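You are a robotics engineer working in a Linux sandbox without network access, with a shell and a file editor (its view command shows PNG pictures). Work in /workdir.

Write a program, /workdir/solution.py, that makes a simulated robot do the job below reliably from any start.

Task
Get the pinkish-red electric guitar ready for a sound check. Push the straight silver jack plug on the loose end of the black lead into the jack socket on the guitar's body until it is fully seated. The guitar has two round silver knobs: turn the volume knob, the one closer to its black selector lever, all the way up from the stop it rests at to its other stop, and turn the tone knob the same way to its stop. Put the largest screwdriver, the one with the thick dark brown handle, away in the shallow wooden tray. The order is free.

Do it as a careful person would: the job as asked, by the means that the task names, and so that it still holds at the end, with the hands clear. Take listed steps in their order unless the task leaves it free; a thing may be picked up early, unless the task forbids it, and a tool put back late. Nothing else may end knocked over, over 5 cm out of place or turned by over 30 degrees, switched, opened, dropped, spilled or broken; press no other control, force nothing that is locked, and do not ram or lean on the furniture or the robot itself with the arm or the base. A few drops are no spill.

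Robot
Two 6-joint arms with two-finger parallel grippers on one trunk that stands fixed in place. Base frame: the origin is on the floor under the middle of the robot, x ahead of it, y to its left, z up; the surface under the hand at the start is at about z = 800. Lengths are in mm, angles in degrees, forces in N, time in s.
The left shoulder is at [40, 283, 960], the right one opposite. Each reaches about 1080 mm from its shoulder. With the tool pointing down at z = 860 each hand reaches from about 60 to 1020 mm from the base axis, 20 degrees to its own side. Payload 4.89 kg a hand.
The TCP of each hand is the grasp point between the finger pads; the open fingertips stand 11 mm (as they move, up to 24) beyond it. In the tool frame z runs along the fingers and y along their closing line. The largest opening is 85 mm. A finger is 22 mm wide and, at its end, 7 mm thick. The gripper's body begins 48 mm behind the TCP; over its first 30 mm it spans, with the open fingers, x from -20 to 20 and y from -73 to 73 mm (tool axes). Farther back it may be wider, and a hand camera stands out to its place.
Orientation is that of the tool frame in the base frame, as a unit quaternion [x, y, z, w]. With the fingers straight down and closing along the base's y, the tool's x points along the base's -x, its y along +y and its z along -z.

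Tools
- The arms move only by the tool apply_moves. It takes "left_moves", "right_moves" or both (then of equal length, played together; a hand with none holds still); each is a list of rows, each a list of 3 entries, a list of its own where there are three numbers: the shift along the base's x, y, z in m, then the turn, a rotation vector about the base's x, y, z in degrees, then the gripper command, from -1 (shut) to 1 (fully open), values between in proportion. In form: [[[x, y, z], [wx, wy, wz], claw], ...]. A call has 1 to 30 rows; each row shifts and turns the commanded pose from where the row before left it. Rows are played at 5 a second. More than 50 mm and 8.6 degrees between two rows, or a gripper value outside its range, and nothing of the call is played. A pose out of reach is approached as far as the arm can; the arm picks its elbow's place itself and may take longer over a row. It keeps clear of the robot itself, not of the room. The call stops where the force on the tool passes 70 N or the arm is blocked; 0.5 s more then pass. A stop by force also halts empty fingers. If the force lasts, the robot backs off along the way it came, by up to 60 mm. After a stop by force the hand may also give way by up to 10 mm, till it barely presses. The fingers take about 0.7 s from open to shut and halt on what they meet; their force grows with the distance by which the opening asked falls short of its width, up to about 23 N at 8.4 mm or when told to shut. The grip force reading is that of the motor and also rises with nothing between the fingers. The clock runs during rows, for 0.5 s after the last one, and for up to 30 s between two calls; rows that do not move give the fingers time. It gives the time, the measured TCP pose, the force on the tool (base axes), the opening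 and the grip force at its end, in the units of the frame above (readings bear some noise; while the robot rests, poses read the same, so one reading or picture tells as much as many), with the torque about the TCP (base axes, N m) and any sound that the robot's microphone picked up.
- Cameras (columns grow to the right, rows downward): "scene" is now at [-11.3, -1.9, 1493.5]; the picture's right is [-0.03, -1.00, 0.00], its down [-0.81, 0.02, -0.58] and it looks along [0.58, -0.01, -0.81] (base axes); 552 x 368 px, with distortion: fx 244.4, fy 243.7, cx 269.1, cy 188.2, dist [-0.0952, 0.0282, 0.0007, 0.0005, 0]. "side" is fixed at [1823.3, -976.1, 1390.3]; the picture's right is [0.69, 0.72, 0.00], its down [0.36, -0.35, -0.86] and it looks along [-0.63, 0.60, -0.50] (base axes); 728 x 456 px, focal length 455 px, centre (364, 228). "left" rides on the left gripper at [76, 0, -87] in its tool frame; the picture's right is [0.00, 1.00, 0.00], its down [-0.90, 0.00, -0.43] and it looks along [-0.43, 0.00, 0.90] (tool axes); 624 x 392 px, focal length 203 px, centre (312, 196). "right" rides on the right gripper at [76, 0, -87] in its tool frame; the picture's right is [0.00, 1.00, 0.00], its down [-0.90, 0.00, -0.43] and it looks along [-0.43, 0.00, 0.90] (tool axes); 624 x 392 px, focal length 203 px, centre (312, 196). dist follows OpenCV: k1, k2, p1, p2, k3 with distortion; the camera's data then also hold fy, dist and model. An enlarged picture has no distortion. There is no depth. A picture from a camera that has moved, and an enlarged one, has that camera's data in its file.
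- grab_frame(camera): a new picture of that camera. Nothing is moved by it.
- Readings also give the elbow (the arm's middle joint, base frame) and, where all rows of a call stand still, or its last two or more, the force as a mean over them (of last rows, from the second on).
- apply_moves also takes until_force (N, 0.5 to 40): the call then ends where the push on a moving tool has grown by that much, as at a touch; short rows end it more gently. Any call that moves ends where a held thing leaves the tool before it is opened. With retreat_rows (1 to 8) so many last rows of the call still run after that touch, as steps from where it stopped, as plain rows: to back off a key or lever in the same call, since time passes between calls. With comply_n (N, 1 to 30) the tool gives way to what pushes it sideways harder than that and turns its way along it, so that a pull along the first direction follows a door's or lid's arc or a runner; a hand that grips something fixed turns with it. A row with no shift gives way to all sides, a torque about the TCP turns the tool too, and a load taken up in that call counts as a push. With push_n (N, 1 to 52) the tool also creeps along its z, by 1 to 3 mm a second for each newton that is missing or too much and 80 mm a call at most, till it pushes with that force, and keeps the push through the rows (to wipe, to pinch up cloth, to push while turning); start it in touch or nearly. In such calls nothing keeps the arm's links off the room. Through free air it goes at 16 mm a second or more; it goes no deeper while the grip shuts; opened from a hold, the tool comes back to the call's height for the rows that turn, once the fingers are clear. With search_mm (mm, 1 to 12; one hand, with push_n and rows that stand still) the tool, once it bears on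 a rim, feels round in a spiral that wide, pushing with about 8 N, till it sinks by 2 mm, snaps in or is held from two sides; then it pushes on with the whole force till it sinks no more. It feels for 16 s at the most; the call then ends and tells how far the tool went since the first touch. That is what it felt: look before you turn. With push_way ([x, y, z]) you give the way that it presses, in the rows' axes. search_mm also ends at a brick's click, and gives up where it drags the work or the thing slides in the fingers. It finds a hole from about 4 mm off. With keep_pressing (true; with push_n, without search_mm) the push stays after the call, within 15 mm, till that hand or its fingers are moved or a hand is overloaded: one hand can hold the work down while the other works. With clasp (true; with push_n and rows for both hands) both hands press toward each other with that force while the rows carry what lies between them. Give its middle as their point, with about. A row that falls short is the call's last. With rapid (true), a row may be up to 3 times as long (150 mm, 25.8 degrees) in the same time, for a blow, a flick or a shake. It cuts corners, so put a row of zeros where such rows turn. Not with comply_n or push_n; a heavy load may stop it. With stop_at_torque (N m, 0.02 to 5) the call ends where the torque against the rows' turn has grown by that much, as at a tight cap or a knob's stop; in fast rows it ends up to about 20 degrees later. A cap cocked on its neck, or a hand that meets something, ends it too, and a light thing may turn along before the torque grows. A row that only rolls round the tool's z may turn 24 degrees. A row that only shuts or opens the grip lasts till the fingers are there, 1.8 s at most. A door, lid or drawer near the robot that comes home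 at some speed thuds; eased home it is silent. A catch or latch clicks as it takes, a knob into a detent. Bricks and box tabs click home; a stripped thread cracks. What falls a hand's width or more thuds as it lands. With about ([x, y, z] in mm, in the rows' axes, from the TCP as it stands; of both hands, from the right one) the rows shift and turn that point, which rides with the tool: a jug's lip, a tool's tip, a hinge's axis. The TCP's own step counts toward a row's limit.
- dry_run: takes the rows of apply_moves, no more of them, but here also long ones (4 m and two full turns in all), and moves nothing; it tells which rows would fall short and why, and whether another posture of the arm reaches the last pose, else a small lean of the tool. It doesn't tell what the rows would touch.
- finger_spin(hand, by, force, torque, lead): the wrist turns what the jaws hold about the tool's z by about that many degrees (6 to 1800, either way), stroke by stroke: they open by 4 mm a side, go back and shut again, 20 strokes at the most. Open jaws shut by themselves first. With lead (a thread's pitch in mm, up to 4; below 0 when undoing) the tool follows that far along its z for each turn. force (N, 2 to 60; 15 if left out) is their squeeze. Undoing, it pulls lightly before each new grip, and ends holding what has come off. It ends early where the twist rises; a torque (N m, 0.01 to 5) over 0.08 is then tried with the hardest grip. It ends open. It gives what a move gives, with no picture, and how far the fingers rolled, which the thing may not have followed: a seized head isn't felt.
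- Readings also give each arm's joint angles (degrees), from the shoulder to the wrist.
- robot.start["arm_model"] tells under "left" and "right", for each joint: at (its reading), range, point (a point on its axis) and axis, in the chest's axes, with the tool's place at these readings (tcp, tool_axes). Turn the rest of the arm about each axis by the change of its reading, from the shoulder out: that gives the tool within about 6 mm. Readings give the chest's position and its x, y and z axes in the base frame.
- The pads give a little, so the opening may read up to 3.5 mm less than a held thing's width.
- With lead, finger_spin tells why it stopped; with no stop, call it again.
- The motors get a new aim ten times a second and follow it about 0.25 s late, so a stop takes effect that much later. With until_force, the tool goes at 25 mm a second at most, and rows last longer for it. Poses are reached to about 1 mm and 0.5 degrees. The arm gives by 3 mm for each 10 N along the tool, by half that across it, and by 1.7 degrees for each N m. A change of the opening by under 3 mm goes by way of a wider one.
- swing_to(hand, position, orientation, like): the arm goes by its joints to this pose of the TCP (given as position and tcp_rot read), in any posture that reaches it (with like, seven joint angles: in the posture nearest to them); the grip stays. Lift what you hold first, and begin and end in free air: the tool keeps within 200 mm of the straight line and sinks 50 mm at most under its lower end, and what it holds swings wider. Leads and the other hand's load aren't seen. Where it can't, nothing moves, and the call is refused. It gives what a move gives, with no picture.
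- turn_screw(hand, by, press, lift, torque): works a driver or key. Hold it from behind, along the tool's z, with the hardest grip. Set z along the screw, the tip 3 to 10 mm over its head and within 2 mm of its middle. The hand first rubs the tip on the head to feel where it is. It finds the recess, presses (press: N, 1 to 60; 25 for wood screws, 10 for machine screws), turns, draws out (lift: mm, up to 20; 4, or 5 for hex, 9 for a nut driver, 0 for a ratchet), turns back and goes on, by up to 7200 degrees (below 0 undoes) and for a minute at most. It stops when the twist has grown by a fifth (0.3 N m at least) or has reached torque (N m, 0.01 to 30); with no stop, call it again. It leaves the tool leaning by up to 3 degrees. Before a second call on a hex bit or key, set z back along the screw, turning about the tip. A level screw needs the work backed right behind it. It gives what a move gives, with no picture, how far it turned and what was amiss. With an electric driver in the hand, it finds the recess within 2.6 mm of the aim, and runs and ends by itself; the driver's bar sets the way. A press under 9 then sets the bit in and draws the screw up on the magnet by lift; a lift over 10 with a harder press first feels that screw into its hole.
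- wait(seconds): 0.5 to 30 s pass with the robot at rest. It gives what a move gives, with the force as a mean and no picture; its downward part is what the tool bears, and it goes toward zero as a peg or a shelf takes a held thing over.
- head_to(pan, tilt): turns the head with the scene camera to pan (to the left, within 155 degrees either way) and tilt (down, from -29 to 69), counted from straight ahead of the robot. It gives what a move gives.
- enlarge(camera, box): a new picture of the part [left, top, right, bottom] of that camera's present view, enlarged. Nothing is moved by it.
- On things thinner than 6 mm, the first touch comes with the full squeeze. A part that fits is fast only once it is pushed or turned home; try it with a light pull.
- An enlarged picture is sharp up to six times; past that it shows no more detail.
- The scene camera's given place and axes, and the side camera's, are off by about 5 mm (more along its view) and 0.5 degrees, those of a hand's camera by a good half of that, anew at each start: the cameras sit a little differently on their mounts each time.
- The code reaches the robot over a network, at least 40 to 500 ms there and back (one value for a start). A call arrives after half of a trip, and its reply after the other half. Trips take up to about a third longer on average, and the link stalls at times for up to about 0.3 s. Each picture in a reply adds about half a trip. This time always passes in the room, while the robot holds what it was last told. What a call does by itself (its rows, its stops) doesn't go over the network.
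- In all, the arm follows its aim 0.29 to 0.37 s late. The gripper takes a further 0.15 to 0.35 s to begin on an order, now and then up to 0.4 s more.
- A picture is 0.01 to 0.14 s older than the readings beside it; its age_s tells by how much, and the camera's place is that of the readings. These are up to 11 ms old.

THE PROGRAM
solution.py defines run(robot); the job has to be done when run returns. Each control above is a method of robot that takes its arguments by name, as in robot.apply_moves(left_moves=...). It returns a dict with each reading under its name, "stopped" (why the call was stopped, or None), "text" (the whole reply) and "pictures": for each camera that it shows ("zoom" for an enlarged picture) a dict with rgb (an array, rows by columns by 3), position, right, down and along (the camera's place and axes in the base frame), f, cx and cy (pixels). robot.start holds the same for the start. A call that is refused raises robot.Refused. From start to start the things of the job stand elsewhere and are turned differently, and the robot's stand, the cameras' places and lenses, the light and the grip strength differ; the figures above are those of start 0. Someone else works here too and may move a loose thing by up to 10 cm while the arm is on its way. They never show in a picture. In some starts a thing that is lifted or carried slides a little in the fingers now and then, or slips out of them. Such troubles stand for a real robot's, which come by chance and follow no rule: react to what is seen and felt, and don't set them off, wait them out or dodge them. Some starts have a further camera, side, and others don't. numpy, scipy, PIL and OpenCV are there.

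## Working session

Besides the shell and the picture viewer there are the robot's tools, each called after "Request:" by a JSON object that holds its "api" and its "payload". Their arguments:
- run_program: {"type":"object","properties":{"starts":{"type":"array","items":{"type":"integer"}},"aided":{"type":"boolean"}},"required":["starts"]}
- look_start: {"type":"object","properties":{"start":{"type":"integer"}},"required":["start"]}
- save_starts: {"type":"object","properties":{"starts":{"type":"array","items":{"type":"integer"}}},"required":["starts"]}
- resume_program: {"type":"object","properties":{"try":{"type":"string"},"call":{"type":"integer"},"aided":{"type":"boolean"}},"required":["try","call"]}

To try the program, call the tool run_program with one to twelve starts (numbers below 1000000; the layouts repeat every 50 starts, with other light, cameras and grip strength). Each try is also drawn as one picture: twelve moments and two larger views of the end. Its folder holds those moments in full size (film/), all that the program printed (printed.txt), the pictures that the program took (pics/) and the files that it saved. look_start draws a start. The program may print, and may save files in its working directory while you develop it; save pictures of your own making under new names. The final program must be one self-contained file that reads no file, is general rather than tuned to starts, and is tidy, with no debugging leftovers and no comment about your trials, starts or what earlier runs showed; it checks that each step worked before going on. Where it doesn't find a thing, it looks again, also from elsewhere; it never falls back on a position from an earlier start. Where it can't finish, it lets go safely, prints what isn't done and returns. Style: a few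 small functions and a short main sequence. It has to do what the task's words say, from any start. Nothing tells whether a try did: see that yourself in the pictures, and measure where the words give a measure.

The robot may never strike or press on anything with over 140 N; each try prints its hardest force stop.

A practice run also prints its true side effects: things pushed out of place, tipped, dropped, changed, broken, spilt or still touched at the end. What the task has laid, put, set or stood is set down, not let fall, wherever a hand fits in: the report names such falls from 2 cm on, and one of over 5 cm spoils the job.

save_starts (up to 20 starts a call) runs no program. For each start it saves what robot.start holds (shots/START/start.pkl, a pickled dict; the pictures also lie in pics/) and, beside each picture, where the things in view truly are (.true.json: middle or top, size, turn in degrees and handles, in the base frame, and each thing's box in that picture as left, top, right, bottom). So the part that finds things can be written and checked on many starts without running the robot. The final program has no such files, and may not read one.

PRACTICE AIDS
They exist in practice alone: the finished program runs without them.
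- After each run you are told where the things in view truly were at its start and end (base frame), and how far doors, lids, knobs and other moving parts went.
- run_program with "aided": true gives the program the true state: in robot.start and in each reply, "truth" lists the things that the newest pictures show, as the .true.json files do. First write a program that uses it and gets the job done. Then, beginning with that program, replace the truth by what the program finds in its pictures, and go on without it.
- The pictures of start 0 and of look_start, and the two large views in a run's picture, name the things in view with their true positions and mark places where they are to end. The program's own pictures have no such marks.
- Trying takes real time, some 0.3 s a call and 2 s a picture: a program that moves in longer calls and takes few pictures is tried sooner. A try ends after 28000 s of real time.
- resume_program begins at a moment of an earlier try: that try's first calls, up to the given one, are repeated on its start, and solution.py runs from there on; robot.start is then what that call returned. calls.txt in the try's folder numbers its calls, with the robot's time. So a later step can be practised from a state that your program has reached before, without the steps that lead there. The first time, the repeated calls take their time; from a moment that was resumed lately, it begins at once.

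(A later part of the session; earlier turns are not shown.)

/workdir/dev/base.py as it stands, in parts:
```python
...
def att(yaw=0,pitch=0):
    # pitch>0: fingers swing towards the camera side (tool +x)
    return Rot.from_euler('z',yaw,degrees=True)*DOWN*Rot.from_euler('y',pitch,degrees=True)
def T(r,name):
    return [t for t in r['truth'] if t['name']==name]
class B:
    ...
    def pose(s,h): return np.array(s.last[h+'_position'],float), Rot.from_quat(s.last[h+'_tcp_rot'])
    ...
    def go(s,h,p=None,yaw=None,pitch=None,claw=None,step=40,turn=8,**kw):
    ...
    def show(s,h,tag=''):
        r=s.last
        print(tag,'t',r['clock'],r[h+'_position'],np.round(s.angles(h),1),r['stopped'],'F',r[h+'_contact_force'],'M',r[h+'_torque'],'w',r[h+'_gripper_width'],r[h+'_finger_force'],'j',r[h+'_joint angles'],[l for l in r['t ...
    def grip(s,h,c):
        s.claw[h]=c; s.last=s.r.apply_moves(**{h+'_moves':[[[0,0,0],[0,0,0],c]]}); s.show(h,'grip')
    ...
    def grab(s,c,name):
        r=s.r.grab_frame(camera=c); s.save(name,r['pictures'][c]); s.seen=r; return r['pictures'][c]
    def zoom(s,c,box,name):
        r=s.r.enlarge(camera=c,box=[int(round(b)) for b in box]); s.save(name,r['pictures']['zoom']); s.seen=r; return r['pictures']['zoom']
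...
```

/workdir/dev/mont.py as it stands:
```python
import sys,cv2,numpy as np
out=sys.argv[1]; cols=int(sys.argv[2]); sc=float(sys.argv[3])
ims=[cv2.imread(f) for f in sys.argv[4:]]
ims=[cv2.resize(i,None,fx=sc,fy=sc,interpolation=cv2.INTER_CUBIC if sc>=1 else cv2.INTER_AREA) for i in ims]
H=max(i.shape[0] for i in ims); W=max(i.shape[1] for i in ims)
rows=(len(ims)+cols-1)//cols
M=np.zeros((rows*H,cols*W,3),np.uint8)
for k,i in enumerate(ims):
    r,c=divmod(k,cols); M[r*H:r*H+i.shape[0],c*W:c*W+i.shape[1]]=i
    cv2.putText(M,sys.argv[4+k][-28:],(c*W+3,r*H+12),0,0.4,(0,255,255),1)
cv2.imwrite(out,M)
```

```bash
cd /workdir/runs/005_start0; grep -v "^left\|^right\|^clock" printed.txt | cut -c1-700 | sed 's/ j \[.*,\([^,]*\)\] \[/ j7\1 [/' ; python3 /workdir/dev/mont.py /workdir/dev/m.png 3 0.8 k0z.png k0y.png k2.png k1z.png k1y.png k1.png
```

```text
go [798. -49. 960.] 160 0 t 4.8 [798.0, -49.6, 961.5] [160.   -0.4] None F [-0.8, -0.4, 0.0] M [-0.02, 0.0, -0.02] w 85.1 0.1 j7 -142.7 []
go [798. -49. 920.] 180 0 t 6.8 [798.9, -49.0, 919.3] [180.1   0.5] None F [0.1, 1.1, 0.3] M [0.01, -0.03, 0.01] w 28.1 0.1 j7 -162.6 []
go [798. -49. 890.] 180 0 t 7.8 [797.8, -47.7, 889.6] [ 1.8e+02 -1.0e-01] None F [-0.4, -0.4, 0.0] M [0.01, 0.03, -0.01] w 28.1 0.1 j7 -162.7 []
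go [798. -49. 876.] 180 0 t 9.1 [798.1, -49.2, 876.3] [ 1.801e+02 -1.000e-01] None F [-0.1, 1.2, -1.0] M [-0.03, -0.02, 0.01] w 28.1 0.0 j7 -162.7 []
go [798. -49. 876.] 180 0 t 10.1 [798.1, -49.4, 876.4] [ 1.8e+02 -1.0e-01] None F [0.2, 0.5, -0.6] M [0.01, 0.0, 0.02] w 28.1 0.1 j7 -162.7 []
grip t 11.9 [798.1, -48.8, 876.3] [ 1.801e+02 -1.000e-01] None F [-0.4, 2.7, -0.2] M [-0.04, 0.02, 0.02] w 18.9 23.0 j7 -162.8 []
[21.4, 150.0] t 13.3 [798.1, -49.0, 876.3] [158.7  -0. ] None F [0.4, 3.1, -1.0] M [-0.01, 0.03, 0.03] w 18.9 23.1 j7 -141.4 []
[42.2, 150.0] t 14.7 [798.0, -49.1, 876.3] [ 1.379e+02 -1.000e-01] None F [0.3, 4.0, -0.2] M [0.07, -0.01, 0.01] w 18.9 22.8 j7 -120.7 []
[63.3, 150.0] t 16.0 [797.8, -49.3, 876.3] [ 1.169e+02 -1.000e-01] None F [0.4, 4.0, -0.1] M [0.11, -0.09, 0.01] w 18.9 22.7 j7 -99.6 []
[84.3, 150.0] t 17.4 [797.6, -49.2, 876.3] [96.  0.] None F [-0.8, 0.4, 0.2] M [0.02, -0.09, 0.0] w 18.9 23.1 j7 -78.6 []
[105.5, 150.0] t 18.8 [797.6, -49.2, 876.3] [74.7 -0. ] None F [-1.6, 0.4, 0.2] M [-0.05, -0.11, 0.07] w 18.9 22.9 j7 -57.4 []
[126.3, 150.0] t 20.1 [797.4, -49.1, 876.3] [54.  -0.1] None F [-0.4, -0.1, 1.1] M [0.03, 0.1, -0.01] w 18.9 22.8 j7 -36.6 []
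[147.5, 150.0] t 21.5 [797.3, -49.0, 876.3] [32.8  0.1] None F [-0.5, -0.1, -1.0] M [0.11, 0.0, -0.01] w 18.9 23.1 j7 -15.4 []
[168.5, 150.0] t 22.8 [797.2, -48.8, 876.3] [11.9  0. ] None F [0.3, 2.4, 0.5] M [-0.04, -0.03, 0.02] w 18.9 22.7 j7 5.6 []
[189.5, 150.0] t 24.2 [797.3, -48.7, 876.3] [-9.1  0.2] None F [-2.4, 3.0, 1.1] M [-0.1, 0.04, -0.01] w 18.9 22.3 j7 26.5 []
[210.7, 150.0] t 25.5 [797.2, -48.7, 876.2] [-30.1   0.2] None F [1.6, 3.3, -1.1] M [-0.03, 0.0, 0.0] w 18.9 22.9 j7 47.6 []
[231.7, 150.0] t 26.9 [797.4, -48.5, 876.2] [-51.2   0.3] None F [-2.8, 2.9, -0.5] M [0.15, -0.11, 0.01] w 18.9 22.9 j7 68.5 []
[252.5, 150.0] t 28.2 [797.5, -48.4, 876.2] [-71.9   0.3] None F [0.7, 3.0, 0.3] M [0.1, -0.17, 0.04] w 18.9 23.2 j7 89.3 []
[273.6, 150.0] t 29.6 [797.7, -48.5, 876.2] [-93.    0.4] None F [0.9, 6.3, -1.1] M [0.12, -0.07, 0.0] w 18.9 23.1 j7 110.3 []
[294.8, 150.0] t 30.9 [797.7, -48.3, 876.2] [-114.1    0.3] None F [0.4, 1.9, -0.3] M [0.01, -0.07, -0.01] w 18.9 22.7 j7 131.4 []
[300.0, 150.0] t 32.3 [797.3, -49.4, 876.3] [-135.1   -0. ] None F [-2.8, 3.3, 0.3] M [0.07, 0.02, 0.15] w 18.4 22.8 j7 152.4 []
[300.0, 150.0] t 34.1 [797.5, -48.9, 876.4] [-155.8   -0. ] None F [-3.2, 2.1, -0.1] M [0.07, 0.07, 0.1] w 18.8 22.1 j7 173.1 []
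[300.0, 150.0] t 35.0 [797.5, -49.0, 876.3] [-157.7   -0. ] None F [-2.4, 5.0, -0.6] M [0.08, 0.06, 0.15] w 18.8 23.0 j7 174.9 []
grip t 37.0 [797.4, -49.0, 876.3] [-157.9   -0. ] None F [-0.2, 0.5, 0.5] M [0.01, -0.03, 0.03] w 25.3 0.1 j7 175.0 []
go [798. -49. 920.] -158 -0 t 38.1 [799.2, -51.6, 919.0] [-157.9    0.2] None F [0.1, -0.7, 0.4] M [0.03, 0.01, -0.02] w 25.3 0.1 j7 175.0 []
go [770. -33. 920.] 150 0 t 47.5 [771.6, -31.4, 920.3] [149.7   0. ] None F [0.8, 0.2, 0.1] M [0.02, -0.01, -0.04] w 27.5 0.0 j7 -130.6 []
go [770. -33. 890.] 150 0 t 48.5 [768.5, -32.9, 889.4] [1.496e+02 1.000e-01] None F [-0.2, -0.7, 0.2] M [-0.02, 0.0, 0.01] w 27.5 0.0 j7 -130.5 []
go [770. -33. 876.] 150 0 t 49.8 [771.0, -33.3, 876.1] [150.1   0. ] None F [0.9, 0.2, -0.7] M [0.02, -0.01, -0.03] w 27.5 0.0 j7 -131.1 []
go [770. -33. 876.] 150 0 t 50.8 [770.2, -33.3, 876.3] [150.1  -0.2] None F [0.6, 0.4, -0.2] M [0.04, 0.03, 0.01] w 27.5 0.0 j7 -131.2 []
grip t 52.5 [770.0, -32.8, 876.3] [150.1  -0.2] None F [0.7, 0.3, -0.6] M [0.1, -0.1, 0.02] w 18.8 22.9 j7 -131.2 []
[300.0, 169.2] t 53.8 [770.0, -32.8, 876.3] [128.9  -0.4] None F [-0.4, 0.3, 0.4] M [-0.07, 0.17, 0.0] w 18.8 22.9 j7 -110.0 []
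[300.0, 190.1] t 55.2 [770.1, -32.8, 876.3] [108.2  -0.3] None F [-2.0, -0.4, 0.0] M [-0.07, 0.23, 0.02] w 18.8 22.6 j7 -89.2 []
[300.0, 211.4] t 56.5 [770.1, -32.8, 876.3] [86.9 -0.3] None F [-3.7, -0.4, 0.3] M [-0.03, -0.02, 0.01] w 18.8 23.2 j7 -67.9 []
[300.0, 232.1] t 57.9 [770.1, -32.8, 876.3] [66.3 -0.3] None F [-0.9, -0.5, -0.2] M [-0.08, -0.16, -0.04] w 18.8 22.8 j7 -47.3 []
[300.0, 253.5] t 59.3 [769.9, -32.8, 875.9] [45. -0.] None F [-4.1, -1.1, 0.4] M [0.01, 0.01, 0.01] w 18.8 23.1 j7 -26.0 []
[300.0, 274.5] t 60.6 [769.9, -32.8, 875.9] [24.1  0.1] None F [-4.9, -3.1, 1.7] M [-0.01, 0.03, 0.02] w 18.8 23.5 j7 -5.0 []
[300.0, 295.6] t 62.0 [769.9, -32.9, 875.9] [3.1 0. ] None F [-1.5, -0.6, 0.0] M [-0.15, 0.01, 0.01] w 18.8 22.9 j7 16.0 []
[300.0, 293.4] t 63.2 [770.6, -32.7, 876.2] [-4.2 -0. ] stopped in row 3 (right hand): the torque grew by the amount asked; the commanded pose is now the measured one F [1.8, 0.5, -0.6] M [0.14, -0.01, 0.0] w 18.8 22.7 j7 23.2 []
grip t 65.1 [769.7, -32.6, 876.1] [-3.8 -0. ] None F [1.0, -0.2, 0.4] M [0.01, -0.02, 0.03] w 25.6 0.0 j7 22.9 []
go [770. -33. 920.] -4 -0 t 66.3 [770.5, -32.9, 920.0] [-3.8 -0. ] None F [-0.5, -0.8, -0.2] M [-0.03, 0.0, -0.02] w 25.6 0.0 j7 22.9 []
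go [830. -40. 920.] 0 0 t 67.5 [829.2, -40.5, 920.5] [-0.3 -0. ] None F [0.8, 0.9, 0.3] M [0.01, 0.02, 0.05] w 25.6 0.1 j7 17.6 []
{'stopped': None, 'text': 'right hand would fall short: row 1 (row 1: the arm would meet the other arm; short by 339.0 mm and 0.0 degrees; no clear posture reaches the last pose from here)', 'right hand would fall short': 'row 1 (row 1: the arm would meet the other arm; short by 339.0 mm and 0.0 degrees; no clear posture reaches the last pose from here)', 'truth': [{'name': 'straight jack plug', 'centre': [652.0, -350.0, 806.0], 'size': [13.0, 13.0, 84.0], 'yaw': -90.0, 'tilt': 90, 'foot_top_z': [800.0, 813.0]}, {'name': 'electric guitar', 'centre': [1166.0, -148.0, 829.0], 'size': [964.0, 333.0, 58.0], 'yaw': -30.0, 'tilt': 0, 'foot_top_z': [800.0, 858.0]}, {'name': 'guitar volume knob', 'c
{'stopped': None, 'text': 'every row is in reach', 'every row is in reach': '', 'truth': [{'name': 'straight jack plug', 'centre': [652.0, -350.0, 806.0], 'size': [13.0, 13.0, 84.0], 'yaw': -90.0, 'tilt': 90, 'foot_top_z': [800.0, 813.0]}, {'name': 'electric guitar', 'centre': [1166.0, -148.0, 829.0], 'size': [964.0, 333.0, 58.0], 'yaw': -30.0, 'tilt': 0, 'foot_top_z': [800.0, 858.0]}, {'name': 'guitar volume knob', 'centre': [798.0, -49.0, 853.0], 'handles': [[798.0, -49.0, 855.0]], 'moves': 'turns', 'axis': [0.0, 0.0, -1.0], 'pivot': [798.0, -49.0, 845.0], 'now': 300.0, 'shut_open': [0.0, 300.0]}, {'name': 'guitar tone knob', 'centre': [770.0, -33.0, 853.0], 'handles': [[770.0, -33.0, 855.
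```

View /workdir/dev/m.png

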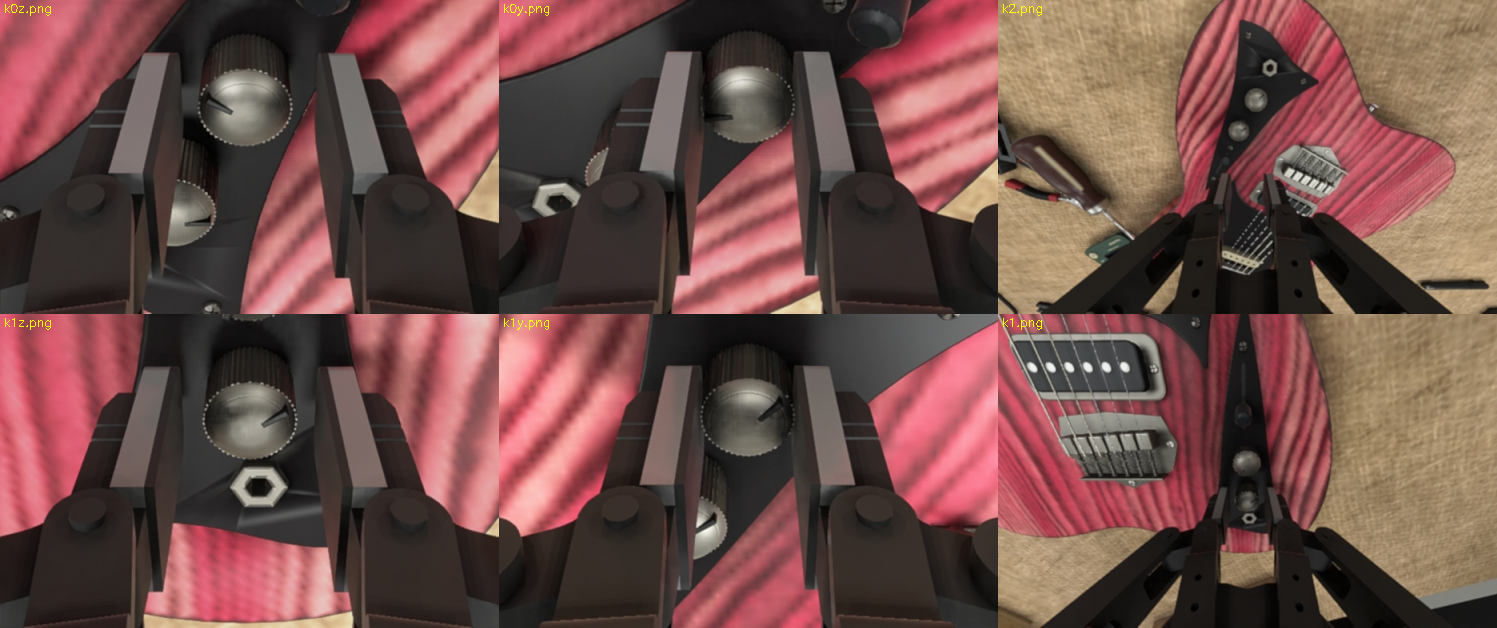

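```bash
cd /workdir; python3 - <<'E'
import pickle,numpy as np
p=pickle.load(open('runs/003_start0/p1z.pkl','rb'))
def bp(u,v,z):
    d=p['along']+(u-p['cx'])/p['f']*p['right']+(v-p['cy'])/p['f']*p['down']; return (p['position']+d*(z-p['position'][2])/d[2]).round(1)
for u,v in [(409,1064),(409,1203),(409,1347),(409,1404),(383,1280),(433,1280),(396,1150),(421,1150)]:
    print(bp(u/1.3,(v-1020)/1.3,806.5))
E
cat dev/base.py > solution.py; cat >> solution.py <<'E'
def P(r): 
    t=T(r,'straight jack plug'); return t and {k:t[0][k] for k in('centre','yaw','tilt','foot_top_z')}
def run(robot):
    b=B(robot)
    G=np.array([660,-350,806.5])   # barrel middle
    R=att(0,45)
    c=np.array([-11+4.6,0,24-4.6])   # contact in tool frame (corner at -x,+z)
    print(R.apply([-11,0,24]),R.apply([11,0,24]))
    p=G-R.apply(c); print(p)
    b.go('right',p+[0,0,80],0,45,claw=-0.2)
    b.grab('right','a0')
    b.go('right',p+[0,0,15],0,45)
    b.go('right',p+[0,0,-8],0,45,until_force=3,step=4)
    q,_=b.pose('right')
    b.go('right',[p[0],p[1],q[2]+2],0,45)
    b.zoom('right',[312-80,150,312+80,290],'a1')
    b.grip('right',-1)
    b.zoom('right',[312-80,150,312+80,290],'a2'); print(P(b.seen))
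    b.go('right',p+[0,0,60],0,45,step=15)
    b.zoom('right',[312-80,150,312+80,290],'a3'); print(P(b.seen))
    b.go('right',p+[0,0,200],0,0,step=20,turn=5)
    b.zoom('right',[312-80,150,312+80,290],'a4'); print(P(b.seen))
    b.grab('side','s1')
    R=att(0,-45); S=np.array([745.2,-20.1,847.6])
    p=S+[0,0,50+10]-R.apply(c)
    b.go('right',p+[0,0,100],0,-45,step=20,turn=5)
    b.grab('side','s2')
    b.go('right',p,0,-45,step=20,turn=5)
    b.zoom('right',[312-80,150,312+80,290],'a5'); print(P(b.seen))
    b.grab('side','s3'); b.grab('scene','s4'); b.grab('right','a6')
E
```

```text
[ 610.1 -349.1  806.5]
[ 641.2 -349.   806.5]
[ 679.3 -348.8  806.5]
[ 696.3 -348.8  806.5]
[ 660.7 -355.5  806.5]
[ 660.7 -342.8  806.5]
[ 628.8 -352.1  806.5]
[ 628.8 -346.2  806.5]
```

Request:
{"api": "run_program", "payload": {"starts": [0], "aided": true}}

```text
start 0: the program ran to its end; ended at 20 s after 20 calls; force stops 0; side effects: guitar jack is still touched; picture: runs/006_start0/film.png
truly, at the start (base frame, mm): straight jack plug middle [652.0, -350.0, 806.0], turned -90.0 degrees; electric guitar middle [1166.0, -148.0, 829.0], turned -30.0 degrees; guitar volume knob middle [798.0, -49.0, 853.0], turned to 0.0 degrees (shut 0.0, open 300.0); guitar tone knob middle [770.0, -33.0, 853.0], turned to 150.0 degrees (shut 0.0, open 300.0); large screwdriver middle [920.0, -268.0, 817.0], turned 24.0 degrees; parts tray top [485.0, 155.0, 804.0], turned 3.0 degrees; hex key middle [535.0, 120.0, 806.0], turned 7.0 degrees; parts tray middle [485.0, 155.0, 820.0], turned 3.0 degrees; narrow slotted bit middle [762.0, -448.0, 807.0], turned -107.0 degrees; bit case clasp middle [824.0, -348.0, 815.0], turned to -0.0 degrees (shut 90.0, open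 0.0); small cross-head bit middle [776.0, -453.0, 807.0], turned -107.0 degrees; bit case lid middle [811.0, -391.0, 805.0], turned to 0.0 degrees (shut 180.0, open 0.0); wide slotted bit middle [790.0, -457.0, 807.0], turned -107.0 degrees; bit case middle [790.0, -459.0, 809.0], turned -107.0 degrees; large cross-head bit middle [805.0, -462.0, 807.0], turned -107.0 degrees; hex bit middle [819.0, -466.0, 807.0], turned -107.0 degrees
truly, at the end (base frame, mm): straight jack plug middle [747.0, -21.0, 900.0], turned -89.0 degrees; electric guitar middle [1166.0, -148.0, 829.0], turned -30.0 degrees; guitar volume knob middle [798.0, -49.0, 853.0], turned to 0.0 degrees (shut 0.0, open 300.0); guitar tone knob middle [770.0, -33.0, 853.0], turned to 150.0 degrees (shut 0.0, open 300.0); large screwdriver middle [920.0, -268.0, 817.0], turned 24.0 degrees; parts tray top [485.0, 155.0, 804.0], turned 3.0 degrees; pickup selector switch middle [828.0, -63.0, 858.0], turned to -28.0 degrees (shut -28.0, open 28.0); hex key middle [535.0, 120.0, 806.0], turned 7.0 degrees; treble side pickup screw middle [979.0, -85.0, 845.0], turned to -0.0 degrees (shut -1800.0, open 1800.0); neck pickup middle [997.0, -53.0, 848.0], slid to -0.0 (shut -3.0, open 2.0); parts tray middle [485.0, 155.0, 820.0], turned 3.0 degrees; bit case clasp middle [824.0, -348.0, 815.0], turned to -0.0 degrees (shut 90.0, open 0.0); diagonal pliers middle [892.0, -328.0, 805.0], turned -131.0 degrees; bit case lid middle [811.0, -391.0, 805.0], turned to 0.0 degrees (shut 180.0, open 0.0); diagonal pliers handle middle [910.0, -357.0, 805.0], turned to 0.0 degrees (shut 0.0, open -24.0); guitar tuner middle [1039.0, -284.0, 808.0], turned -60.0 degrees
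truly, parts that move: guitar volume knob turns from 0 (shut) to 300 (open) degrees: 0 at the start, 0 to 0 on the way, 0 at the end; guitar tone knob turns from 0 (shut) to 300 (open) degrees: 150 at the start, 150 to 150 on the way, 150 at the end; bit case clasp turns from 90 (shut) to 0 (open) degrees: -0 at the start, -0 to -0 on the way, -0 at the end; bit case lid turns from 180 (shut) to 0 (open) degrees: 0 at the start, 0 to 0 on the way, 0 at the end; diagonal pliers handle turns from 0 (shut) to -24 (open) degrees: 0 at the start, 0 to 0 on the way, 0 at the end; neck pickup slides from -3 (shut) to 2 (open) mm: -0 at the start, -0 to -0 on the way, -0 at the end; pickup selector switch turns from -28 (shut) to 28 (open) degrees: -28 at the start, -28 to -28 on the way, -28 at the end; treble side pickup screw turns from -1800 (shut) to 1800 (open) degrees: -0 at the start, -0 to -0 on the way, -0 at the end
[ -9.19238816   0.         -24.74873734] [-24.74873734   0.          -9.19238816]
[ 669.19238816 -350.          824.74335495]
go [ 669.2 -350.   904.7] 0 45 t 2.0 [668.5, -350.3, 905.0] [-0. 45.] None F [-0.8, -0.5, 0.1] M [-0.01, -0.01, -0.02] w 34.1 0.1 j [-4.8, 48.8, 0.0, 55.0, 58.9, 93.3, -3.5] []
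go [ 669.2 -350.   839.7] 0 45 t 3.4 [670.3, -349.3, 839.4] [-0.  45.1] None F [0.4, 0.4, -0.6] M [-0.01, 0.03, 0.01] w 34.1 0.0 j [-4.7, 52.3, 0.0, 58.5, 65.8, 93.2, -3.4] []
go [ 669.2 -350.   816.7] 0 45 t 5.3 [669.2, -350.0, 824.2] [-0.  45.2] stopped in row 6 (right hand): the force on the tool changed by as much as was asked; the commanded pose now lies on the row's line, as far along as the tool got F [-0.6, -0.8, 0.5] M [0.01, 0.03, 0.0] w 34.1 0.1 j [-4.7, 53.0, 0.0, 59.5, 67.5, 93.5, -3.1] []
go [ 669.2 -350.   826.2] 0 45 t 6.2 [669.1, -349.6, 825.9] [-0.  44.6] None F [-0.3, 0.5, -0.3] M [0.03, 0.01, 0.02] w 34.1 0.0 j [-4.8, 52.5, 0.0, 60.1, 68.1, 93.2, -3.5] []
grip t 7.9 [668.8, -349.5, 825.8] [-0.  44.6] None F [0.0, -0.6, 0.4] M [0.01, 0.01, -0.03] w 12.7 22.7 j [-4.8, 52.4, 0.0, 60.2, 68.1, 93.2, -3.5] []
{'centre': [652.0, -350.0, 807.0], 'yaw': -91.0, 'tilt': 90, 'foot_top_z': [800.0, 813.0]}
go [ 669.2 -350.   884.7] 0 45 t 9.6 [669.2, -350.2, 884.3] [-0.1 45. ] None F [-0.1, 0.5, -0.9] M [0.01, 0.02, 0.0] w 12.7 23.1 j [-4.7, 49.8, 0.0, 56.3, 61.1, 93.5, -3.1] []
{'centre': [652.0, -350.0, 865.0], 'yaw': -91.0, 'tilt': 91, 'foot_top_z': [858.0, 872.0]}
go [ 669.2 -350.  1024.7] 0 0 t 12.6 [669.4, -350.2, 1024.7] [0.3 0.5] None F [0.5, -0.3, 0.1] M [0.05, 0.04, 0.01] w 12.7 23.0 j [-6.1, 16.5, 0.0, 88.3, 104.4, 90.0, -6.5] []
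{'centre': [670.0, -350.0, 999.0], 'yaw': -89.0, 'tilt': 46, 'foot_top_z': [965.0, 1033.0]}
go [ 727.   -20.1 1016.8] 0 -45 t 17.1 [726.7, -20.5, 1016.4] [ -0.1 -45.2] None F [1.1, 0.6, -0.5] M [0.01, 0.04, -0.01] w 12.7 22.6 j [26.8, 30.3, 0.0, 91.4, 163.6, 108.9, 19.5] []
go [727.  -20.1 916.8] 0 -45 t 19.0 [727.2, -20.6, 917.5] [ -0.1 -45.2] None F [-0.2, 0.5, -0.3] M [0.04, 0.03, 0.02] w 12.7 22.7 j [26.7, 38.5, 0.0, 95.3, 175.9, 108.4, 19.7] []
{'centre': [747.0, -21.0, 900.0], 'yaw': -89.0, 'tilt': 1, 'foot_top_z': [858.0, 942.0]}
```

```bash
cd /workdir/runs/006_start0; python3 /workdir/dev/mont.py /workdir/dev/m.png 3 0.85 a0.png a2.png a4.png s1.png s2.png s3.png a5.png a6.png s4.png
```

```text
(no output)
```

View /workdir/dev/m.png

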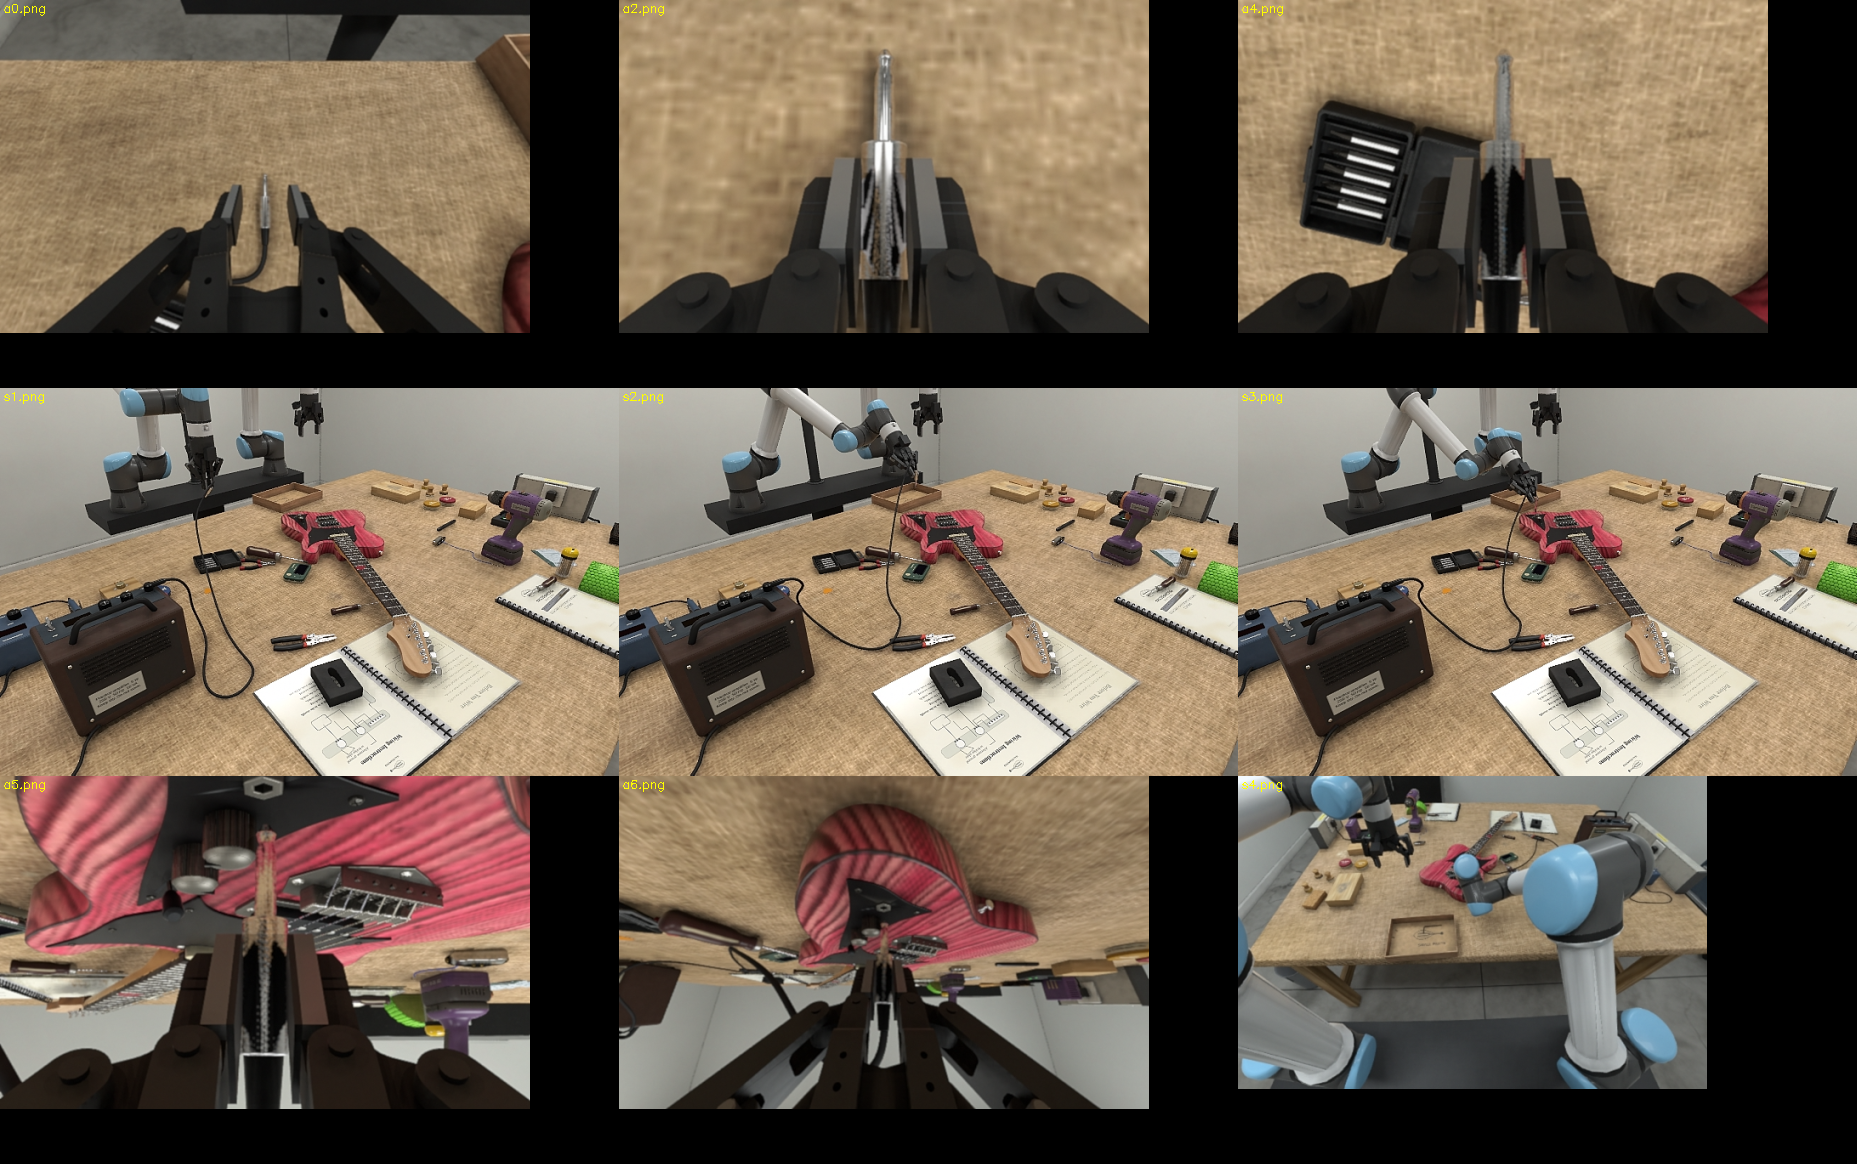

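```bash
cd /workdir; cat dev/base.py > solution.py; cat >> solution.py <<'E'
def P(r): 
    t=T(r,'straight jack plug'); return t and {k:t[0][k] for k in('centre','yaw','tilt','foot_top_z')}
def run(robot):
    b=B(robot); b.claw['right']=-1
    b.last=robot.wait(seconds=0.5)
    p=np.array([725.5,-19.7,908.])
    b.go('right',p,0,-45,step=5)
    b.zoom('right',[312-80,130,312+80,270],'a0'); print(P(b.seen))
    for i in range(22):
        b.last=robot.apply_moves(right_moves=[[[0,0,-0.002],[0,0,0],-1]]+[[[0,0,0],[0,0,0],-1]]*3)
        r=b.last; print(i,r['right_position'],r['right_mean force'],r['right_torque'],P(r),r['stopped'],[l for l in r['text'].split('\n') if not l.startswith(('left','right','clock','chest','head'))])
        if i in(8,14,21): b.zoom('right',[312-80,130,312+80,270],f'b{i}')
        if abs(r['right_mean force'][2])>30: break
    b.grip('right',-0.4)
    b.zoom('right',[312-80,130,312+80,270],'c0'); print(P(b.seen))
    q,R=b.pose('right')
    b.go('right',q+R.apply([0,0,-50]))
    b.zoom('right',[312-80,130,312+80,270],'c1'); print(P(b.seen))
E
```

```text
(no output)
```

Request:
{"api": "resume_program", "payload": {"try": "runs/006_start0", "call": 20, "aided": true}}

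```text
start 0: the program ran to its end; ended at 61 s after 32 calls; force stops 0; side effects: none; picture: runs/007_start0/film.png
truly, at the start (base frame, mm): straight jack plug middle [652.0, -350.0, 806.0], turned -90.0 degrees; electric guitar middle [1166.0, -148.0, 829.0], turned -30.0 degrees; guitar volume knob middle [798.0, -49.0, 853.0], turned to 0.0 degrees (shut 0.0, open 300.0); guitar tone knob middle [770.0, -33.0, 853.0], turned to 150.0 degrees (shut 0.0, open 300.0); large screwdriver middle [920.0, -268.0, 817.0], turned 24.0 degrees; parts tray top [485.0, 155.0, 804.0], turned 3.0 degrees; hex key middle [535.0, 120.0, 806.0], turned 7.0 degrees; parts tray middle [485.0, 155.0, 820.0], turned 3.0 degrees; narrow slotted bit middle [762.0, -448.0, 807.0], turned -107.0 degrees; bit case clasp middle [824.0, -348.0, 815.0], turned to -0.0 degrees (shut 90.0, open 0.0); small cross-head bit middle [776.0, -453.0, 807.0], turned -107.0 degrees; bit case lid middle [811.0, -391.0, 805.0], turned to 0.0 degrees (shut 180.0, open 0.0); wide slotted bit middle [790.0, -457.0, 807.0], turned -107.0 degrees; bit case middle [790.0, -459.0, 809.0], turned -107.0 degrees; large cross-head bit middle [805.0, -462.0, 807.0], turned -107.0 degrees; hex bit middle [819.0, -466.0, 807.0], turned -107.0 degrees
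truly, at the end (base frame, mm): straight jack plug middle [745.0, -20.0, 857.0], turned -79.0 degrees; electric guitar middle [1166.0, -148.0, 829.0], turned -30.0 degrees; guitar volume knob middle [798.0, -49.0, 853.0], turned to 0.0 degrees (shut 0.0, open 300.0); guitar tone knob middle [770.0, -33.0, 853.0], turned to 150.0 degrees (shut 0.0, open 300.0); large screwdriver middle [920.0, -268.0, 817.0], turned 24.0 degrees; parts tray top [485.0, 155.0, 804.0], turned 3.0 degrees; pickup selector switch middle [828.0, -63.0, 858.0], turned to -28.0 degrees (shut -28.0, open 28.0); hex key middle [535.0, 120.0, 806.0], turned 7.0 degrees; parts tray middle [485.0, 155.0, 820.0], turned 3.0 degrees; neck pickup middle [997.0, -53.0, 848.0], slid to -0.0 (shut -3.0, open 2.0); bit case clasp middle [824.0, -348.0, 815.0], turned to -0.0 degrees (shut 90.0, open 0.0); diagonal pliers middle [892.0, -328.0, 805.0], turned -131.0 degrees; bit case lid middle [811.0, -391.0, 805.0], turned to 0.0 degrees (shut 180.0, open 0.0); diagonal pliers handle middle [910.0, -357.0, 805.0], turned to 0.0 degrees (shut 0.0, open -24.0); narrow slotted bit middle [762.0, -448.0, 807.0], turned -107.0 degrees; guitar tuner middle [1039.0, -284.0, 808.0], turned -60.0 degrees
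truly, parts that move: guitar volume knob turns from 0 (shut) to 300 (open) degrees: 0 at the start, 0 to 0 on the way, 0 at the end; guitar tone knob turns from 0 (shut) to 300 (open) degrees: 150 at the start, 150 to 150 on the way, 150 at the end; bit case clasp turns from 90 (shut) to 0 (open) degrees: -0 at the start, -0 to -0 on the way, -0 at the end; bit case lid turns from 180 (shut) to 0 (open) degrees: 0 at the start, 0 to 0 on the way, 0 at the end; diagonal pliers handle turns from 0 (shut) to -24 (open) degrees: 0 at the start, 0 to 0 on the way, 0 at the end; pickup selector switch turns from -28 (shut) to 28 (open) degrees: -28 at the start, -28 to -28 on the way, -28 at the end; neck pickup slides from -3 (shut) to 2 (open) mm: -0 at the start, -0 to -0 on the way, -0 at the end
26.1, -19.5, 888.0] [-0.06, -2.07, 5.0] [-0.04, -0.08, 0.02] {'centre': [745.0, -20.0, 871.0], 'yaw': -88.0, 'tilt': 2, 'foot_top_z': [828.0, 913.0]} None []
11 [726.2, -19.6, 887.5] [-0.52, -1.56, 6.19] [-0.07, -0.11, -0.04] {'centre': [745.0, -20.0, 870.0], 'yaw': -88.0, 'tilt': 2, 'foot_top_z': [828.0, 912.0]} None []
12 [726.2, -18.9, 886.8] [-0.39, -2.26, 8.64] [-0.1, -0.14, -0.05] {'centre': [745.0, -19.0, 869.0], 'yaw': -88.0, 'tilt': 2, 'foot_top_z': [827.0, 912.0]} None []
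13 [726.1, -18.9, 886.3] [-0.3, -2.25, 10.6] [-0.06, -0.18, -0.03] {'centre': [745.0, -19.0, 869.0], 'yaw': -88.0, 'tilt': 2, 'foot_top_z': [827.0, 911.0]} None []
14 [726.3, -19.0, 885.5] [-0.29, -2.14, 13.54] [-0.06, -0.28, -0.05] {'centre': [745.0, -19.0, 868.0], 'yaw': -87.0, 'tilt': 3, 'foot_top_z': [826.0, 911.0]} None []
15 [726.3, -19.1, 882.9] [0.09, -2.78, 12.87] [-0.11, -0.31, -0.08] {'centre': [746.0, -19.0, 868.0], 'yaw': -83.0, 'tilt': 2, 'foot_top_z': [826.0, 910.0]} None []
16 [726.6, -19.6, 881.8] [-0.31, -2.98, 13.94] [-0.09, -0.25, -0.06] {'centre': [746.0, -20.0, 868.0], 'yaw': -81.0, 'tilt': 2, 'foot_top_z': [825.0, 910.0]} None []
17 [726.2, -19.4, 877.6] [-0.82, -3.21, 11.73] [-0.09, -0.19, -0.06] {'centre': [746.0, -20.0, 864.0], 'yaw': -80.0, 'tilt': 2, 'foot_top_z': [822.0, 906.0]} None []
18 [726.2, -19.6, 876.2] [-0.9, -3.7, 11.89] [-0.07, -0.19, -0.06] {'centre': [746.0, -20.0, 862.0], 'yaw': -79.0, 'tilt': 2, 'foot_top_z': [820.0, 905.0]} None []
19 [726.3, -19.6, 874.0] [-0.74, -3.38, 11.98] [-0.12, -0.25, -0.08] {'centre': [745.0, -20.0, 860.0], 'yaw': -79.0, 'tilt': 2, 'foot_top_z': [818.0, 903.0]} None []
20 [726.3, -19.7, 872.0] [-0.9, -4.27, 11.84] [-0.13, -0.21, -0.08] {'centre': [745.0, -20.0, 858.0], 'yaw': -79.0, 'tilt': 2, 'foot_top_z': [816.0, 901.0]} None ['heard: snap']
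21 [726.1, -19.3, 870.2] [-1.09, -4.73, 12.27] [-0.17, -0.16, -0.07] {'centre': [745.0, -20.0, 857.0], 'yaw': -79.0, 'tilt': 3, 'foot_top_z': [814.0, 899.0]} None []
grip t 59.5 [726.0, -19.4, 870.2] [  0.1 -45.6] None F [0.1, 0.1, -0.6] M [0.01, 0.03, 0.01] w 25.7 0.2 j [27.0, 43.4, 0.0, 95.9, 181.6, 109.2, 19.3] []
{'centre': [745.0, -20.0, 857.0], 'yaw': -79.0, 'tilt': 1, 'foot_top_z': [815.0, 899.0]}
go [690.2 -19.2 905.2] 0 -46 t 60.9 [691.4, -18.8, 898.4] [  0.  -44.9] None F [-0.1, 0.0, 0.1] M [-0.01, -0.01, -0.02] w 25.7 0.0 j [28.3, 37.6, 0.0, 100.7, 179.7, 109.4, 20.9] []
{'centre': [745.0, -20.0, 857.0], 'yaw': -79.0, 'tilt': 1, 'foot_top_z': [815.0, 899.0]}
```

```bash
cd /workdir/runs/007_start0; head -14 printed.txt | cut -c1-220; python3 /workdir/dev/mont.py /workdir/dev/m.png 3 0.85 a0.png b8.png b14.png b21.png c0.png c1.png
```

```text
go [725.5 -19.7 908. ] 0 -45 t 21.8 [725.9, -18.7, 907.4] [  0.3 -45.1] None F [0.3, 0.8, -0.7] M [0.0, -0.01, 0.0] w 12.7 22.6 j [26.9, 39.5, 0.0, 95.5, 176.8, 108.6, 19.3] []
{'centre': [745.0, -19.0, 890.0], 'yaw': -88.0, 'tilt': 1, 'foot_top_z': [848.0, 932.0]}
0 [725.9, -18.7, 905.3] [-0.09, 0.19, -0.41] [0.03, 0.0, 0.02] {'centre': [745.0, -19.0, 888.0], 'yaw': -88.0, 'tilt': 1, 'foot_top_z': [846.0, 930.0]} None []
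1 [725.8, -18.6, 903.2] [-0.31, 0.01, -0.3] [0.03, 0.03, -0.02] {'centre': [745.0, -19.0, 886.0], 'yaw': -88.0, 'tilt': 1, 'foot_top_z': [844.0, 928.0]} None []
2 [725.8, -18.9, 901.3] [-0.07, 0.08, -0.05] [0.01, 0.0, -0.04] {'centre': [745.0, -19.0, 884.0], 'yaw': -88.0, 'tilt': 1, 'foot_top_z': [842.0, 926.0]} None []
3 [726.1, -19.2, 899.1] [-0.22, -1.22, 0.11] [-0.09, 0.02, -0.04] {'centre': [745.0, -19.0, 882.0], 'yaw': -88.0, 'tilt': 1, 'foot_top_z': [840.0, 924.0]} None []
4 [725.9, -19.4, 897.5] [-0.13, -0.86, -0.03] [0.0, 0.01, 0.0] {'centre': [745.0, -19.0, 880.0], 'yaw': -88.0, 'tilt': 2, 'foot_top_z': [838.0, 922.0]} None []
5 [725.9, -19.3, 895.3] [-0.43, -0.67, -0.5] [0.01, 0.03, -0.01] {'centre': [745.0, -19.0, 878.0], 'yaw': -88.0, 'tilt': 2, 'foot_top_z': [836.0, 920.0]} None []
6 [725.9, -19.4, 893.6] [-0.11, -0.11, -0.23] [-0.03, 0.02, 0.0] {'centre': [745.0, -19.0, 876.0], 'yaw': -88.0, 'tilt': 2, 'foot_top_z': [834.0, 918.0]} None []
7 [725.9, -19.1, 891.7] [0.04, -2.55, 0.73] [-0.09, 0.0, -0.06] {'centre': [745.0, -19.0, 874.0], 'yaw': -88.0, 'tilt': 2, 'foot_top_z': [832.0, 917.0]} None []
8 [726.1, -19.7, 890.9] [0.25, -2.24, 2.68] [-0.13, -0.02, -0.03] {'centre': [745.0, -20.0, 874.0], 'yaw': -88.0, 'tilt': 2, 'foot_top_z': [831.0, 916.0]} None []
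9 [726.2, -19.4, 889.4] [0.41, -1.37, 3.43] [-0.04, -0.08, 0.0] {'centre': [745.0, -20.0, 872.0], 'yaw': -88.0, 'tilt': 2, 'foot_top_z': [830.0, 914.0]} None []
10 [726.1, -19.5, 888.0] [-0.06, -2.07, 5.0] [-0.04, -0.08, 0.02] {'centre': [745.0, -20.0, 871.0], 'yaw': -88.0, 'tilt': 2, 'foot_top_z': [828.0, 913.0]} None []
11 [726.2, -19.6, 887.5] [-0.52, -1.56, 6.19] [-0.07, -0.11, -0.04] {'centre': [745.0, -20.0, 870.0], 'yaw': -88.0, 'tilt': 2, 'foot_top_z': [828.0, 912.0]} None []
```

View /workdir/dev/m.png

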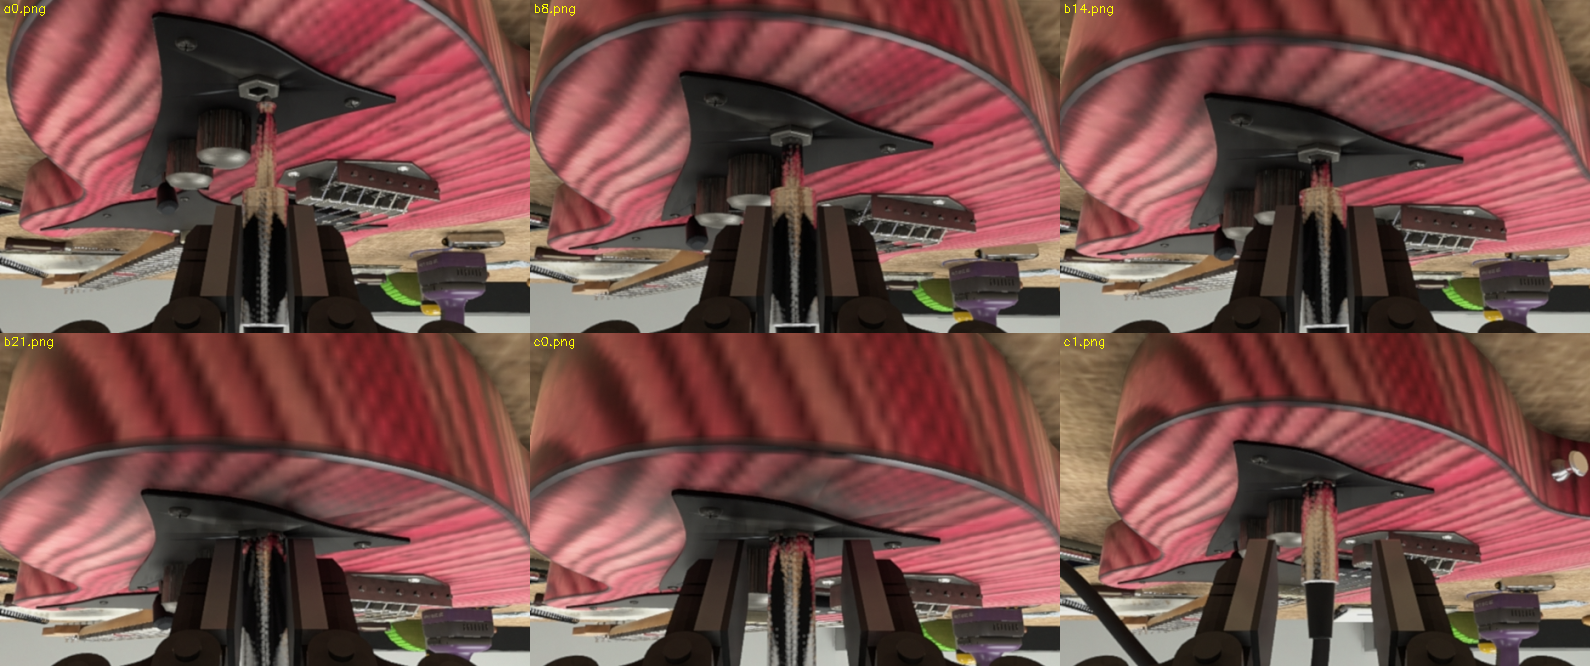

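```bash
cd /workdir; cat runs/007_start0/calls.txt | sed -n '18,38p' | tr '\n' ';'; python3 - <<'E'
import pickle,numpy as np
p=pickle.load(open('runs/003_start0/s1z.pkl','rb'))
def bp(u,v,z):
    d=p['along']+(u-p['cx'])/p['f']*p['right']+(v-p['cy'])/p['f']*p['down']; return (p['position']+d*(z-p['position'][2])/d[2]).round(1)
print()
for u,v,z in [(1132,577,817),(1248,835,815),(1257,860,815),(1325,998,812),(1095,610,817),(1180,590,817),(1180,770,817),(1248,740,817),(1125,770,808),(1040,665,808)]:
    print(bp((u-811)/1.3,(v-510)/1.3,z))
E
cat dev/base.py > solution.py; cat >> solution.py <<'E'
def P(r): 
    t=T(r,'straight jack plug'); return t and {k:t[0][k] for k in('centre','yaw','tilt','foot_top_z')}
def run(robot):
    b=B(robot); b.claw['right']=-1
    b.last=robot.wait(seconds=0.5); b.show('right'); print(P(b.last))
    q,R=b.pose('right')
    b.grip('right',-0.5); print(P(b.last))
    # rear ledge: tip+69 -> 897; lowest corner is 24.7 under the TCP and 9.2 ahead
    b.go('right',[745.2-9.2,-20,925],0,-45,step=10)
    b.grip('right',-1)
    b.zoom('right',[312-80,130,312+80,290],'a0'); print(P(b.seen))
    for i in range(22):
        b.last=robot.apply_moves(right_moves=[[[0,0,-0.002],[0,0,0],-1]]+[[[0,0,0],[0,0,0],-1]]*3)
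        r=b.last; print(i,r['right_position'],r['right_mean force'],r['right_gripper_width'],P(r),r['stopped'],[l for l in r['text'].split('\n') if not l.startswith(('left','right','clock','chest','head'))])
        if abs(r['right_mean force'][2])>32: break
    b.zoom('right',[312-80,130,312+80,290],'b0'); print(P(b.seen))
    b.grip('right',-0.4)
    q,R=b.pose('right')
    b.go('right',q+R.apply([0,0,-30]))
    b.zoom('right',[312-40,150,312+40,230],'c1'); print(P(b.seen))
E
```

```text
18 19.1 s grab_frame;19 19.3 s grab_frame;20 19.5 s grab_frame;21 20.7 s wait;22 21.8 s apply_moves;23 21.9 s enlarge;24 23.7 s apply_moves;25 25.3 s apply_moves;26 26.9 s apply_moves;27 28.4 s apply_moves;28 30.0 s apply_moves;29 31.5 s apply_moves;30 33.1 s apply_moves;31 34.6 s apply_moves;32 36.2 s apply_moves;33 36.3 s enlarge;34 38.0 s apply_moves;35 39.5 s apply_moves;36 41.1 s apply_moves;37 42.7 s apply_moves;38 44.3 s apply_moves;
[ 816.7 -310.5  817. ]
[ 925.1 -266.   815. ]
[ 938.4 -261.6  815. ]
[1027.3 -222.1  812. ]
[ 828.2 -325.9  817. ]
[ 821.1 -292.5  817. ]
[ 892.6 -296.2  817. ]
[ 879.2 -266.2  817. ]
[ 895.5 -322.7  808. ]
[ 849.6 -354.1  808. ]
```

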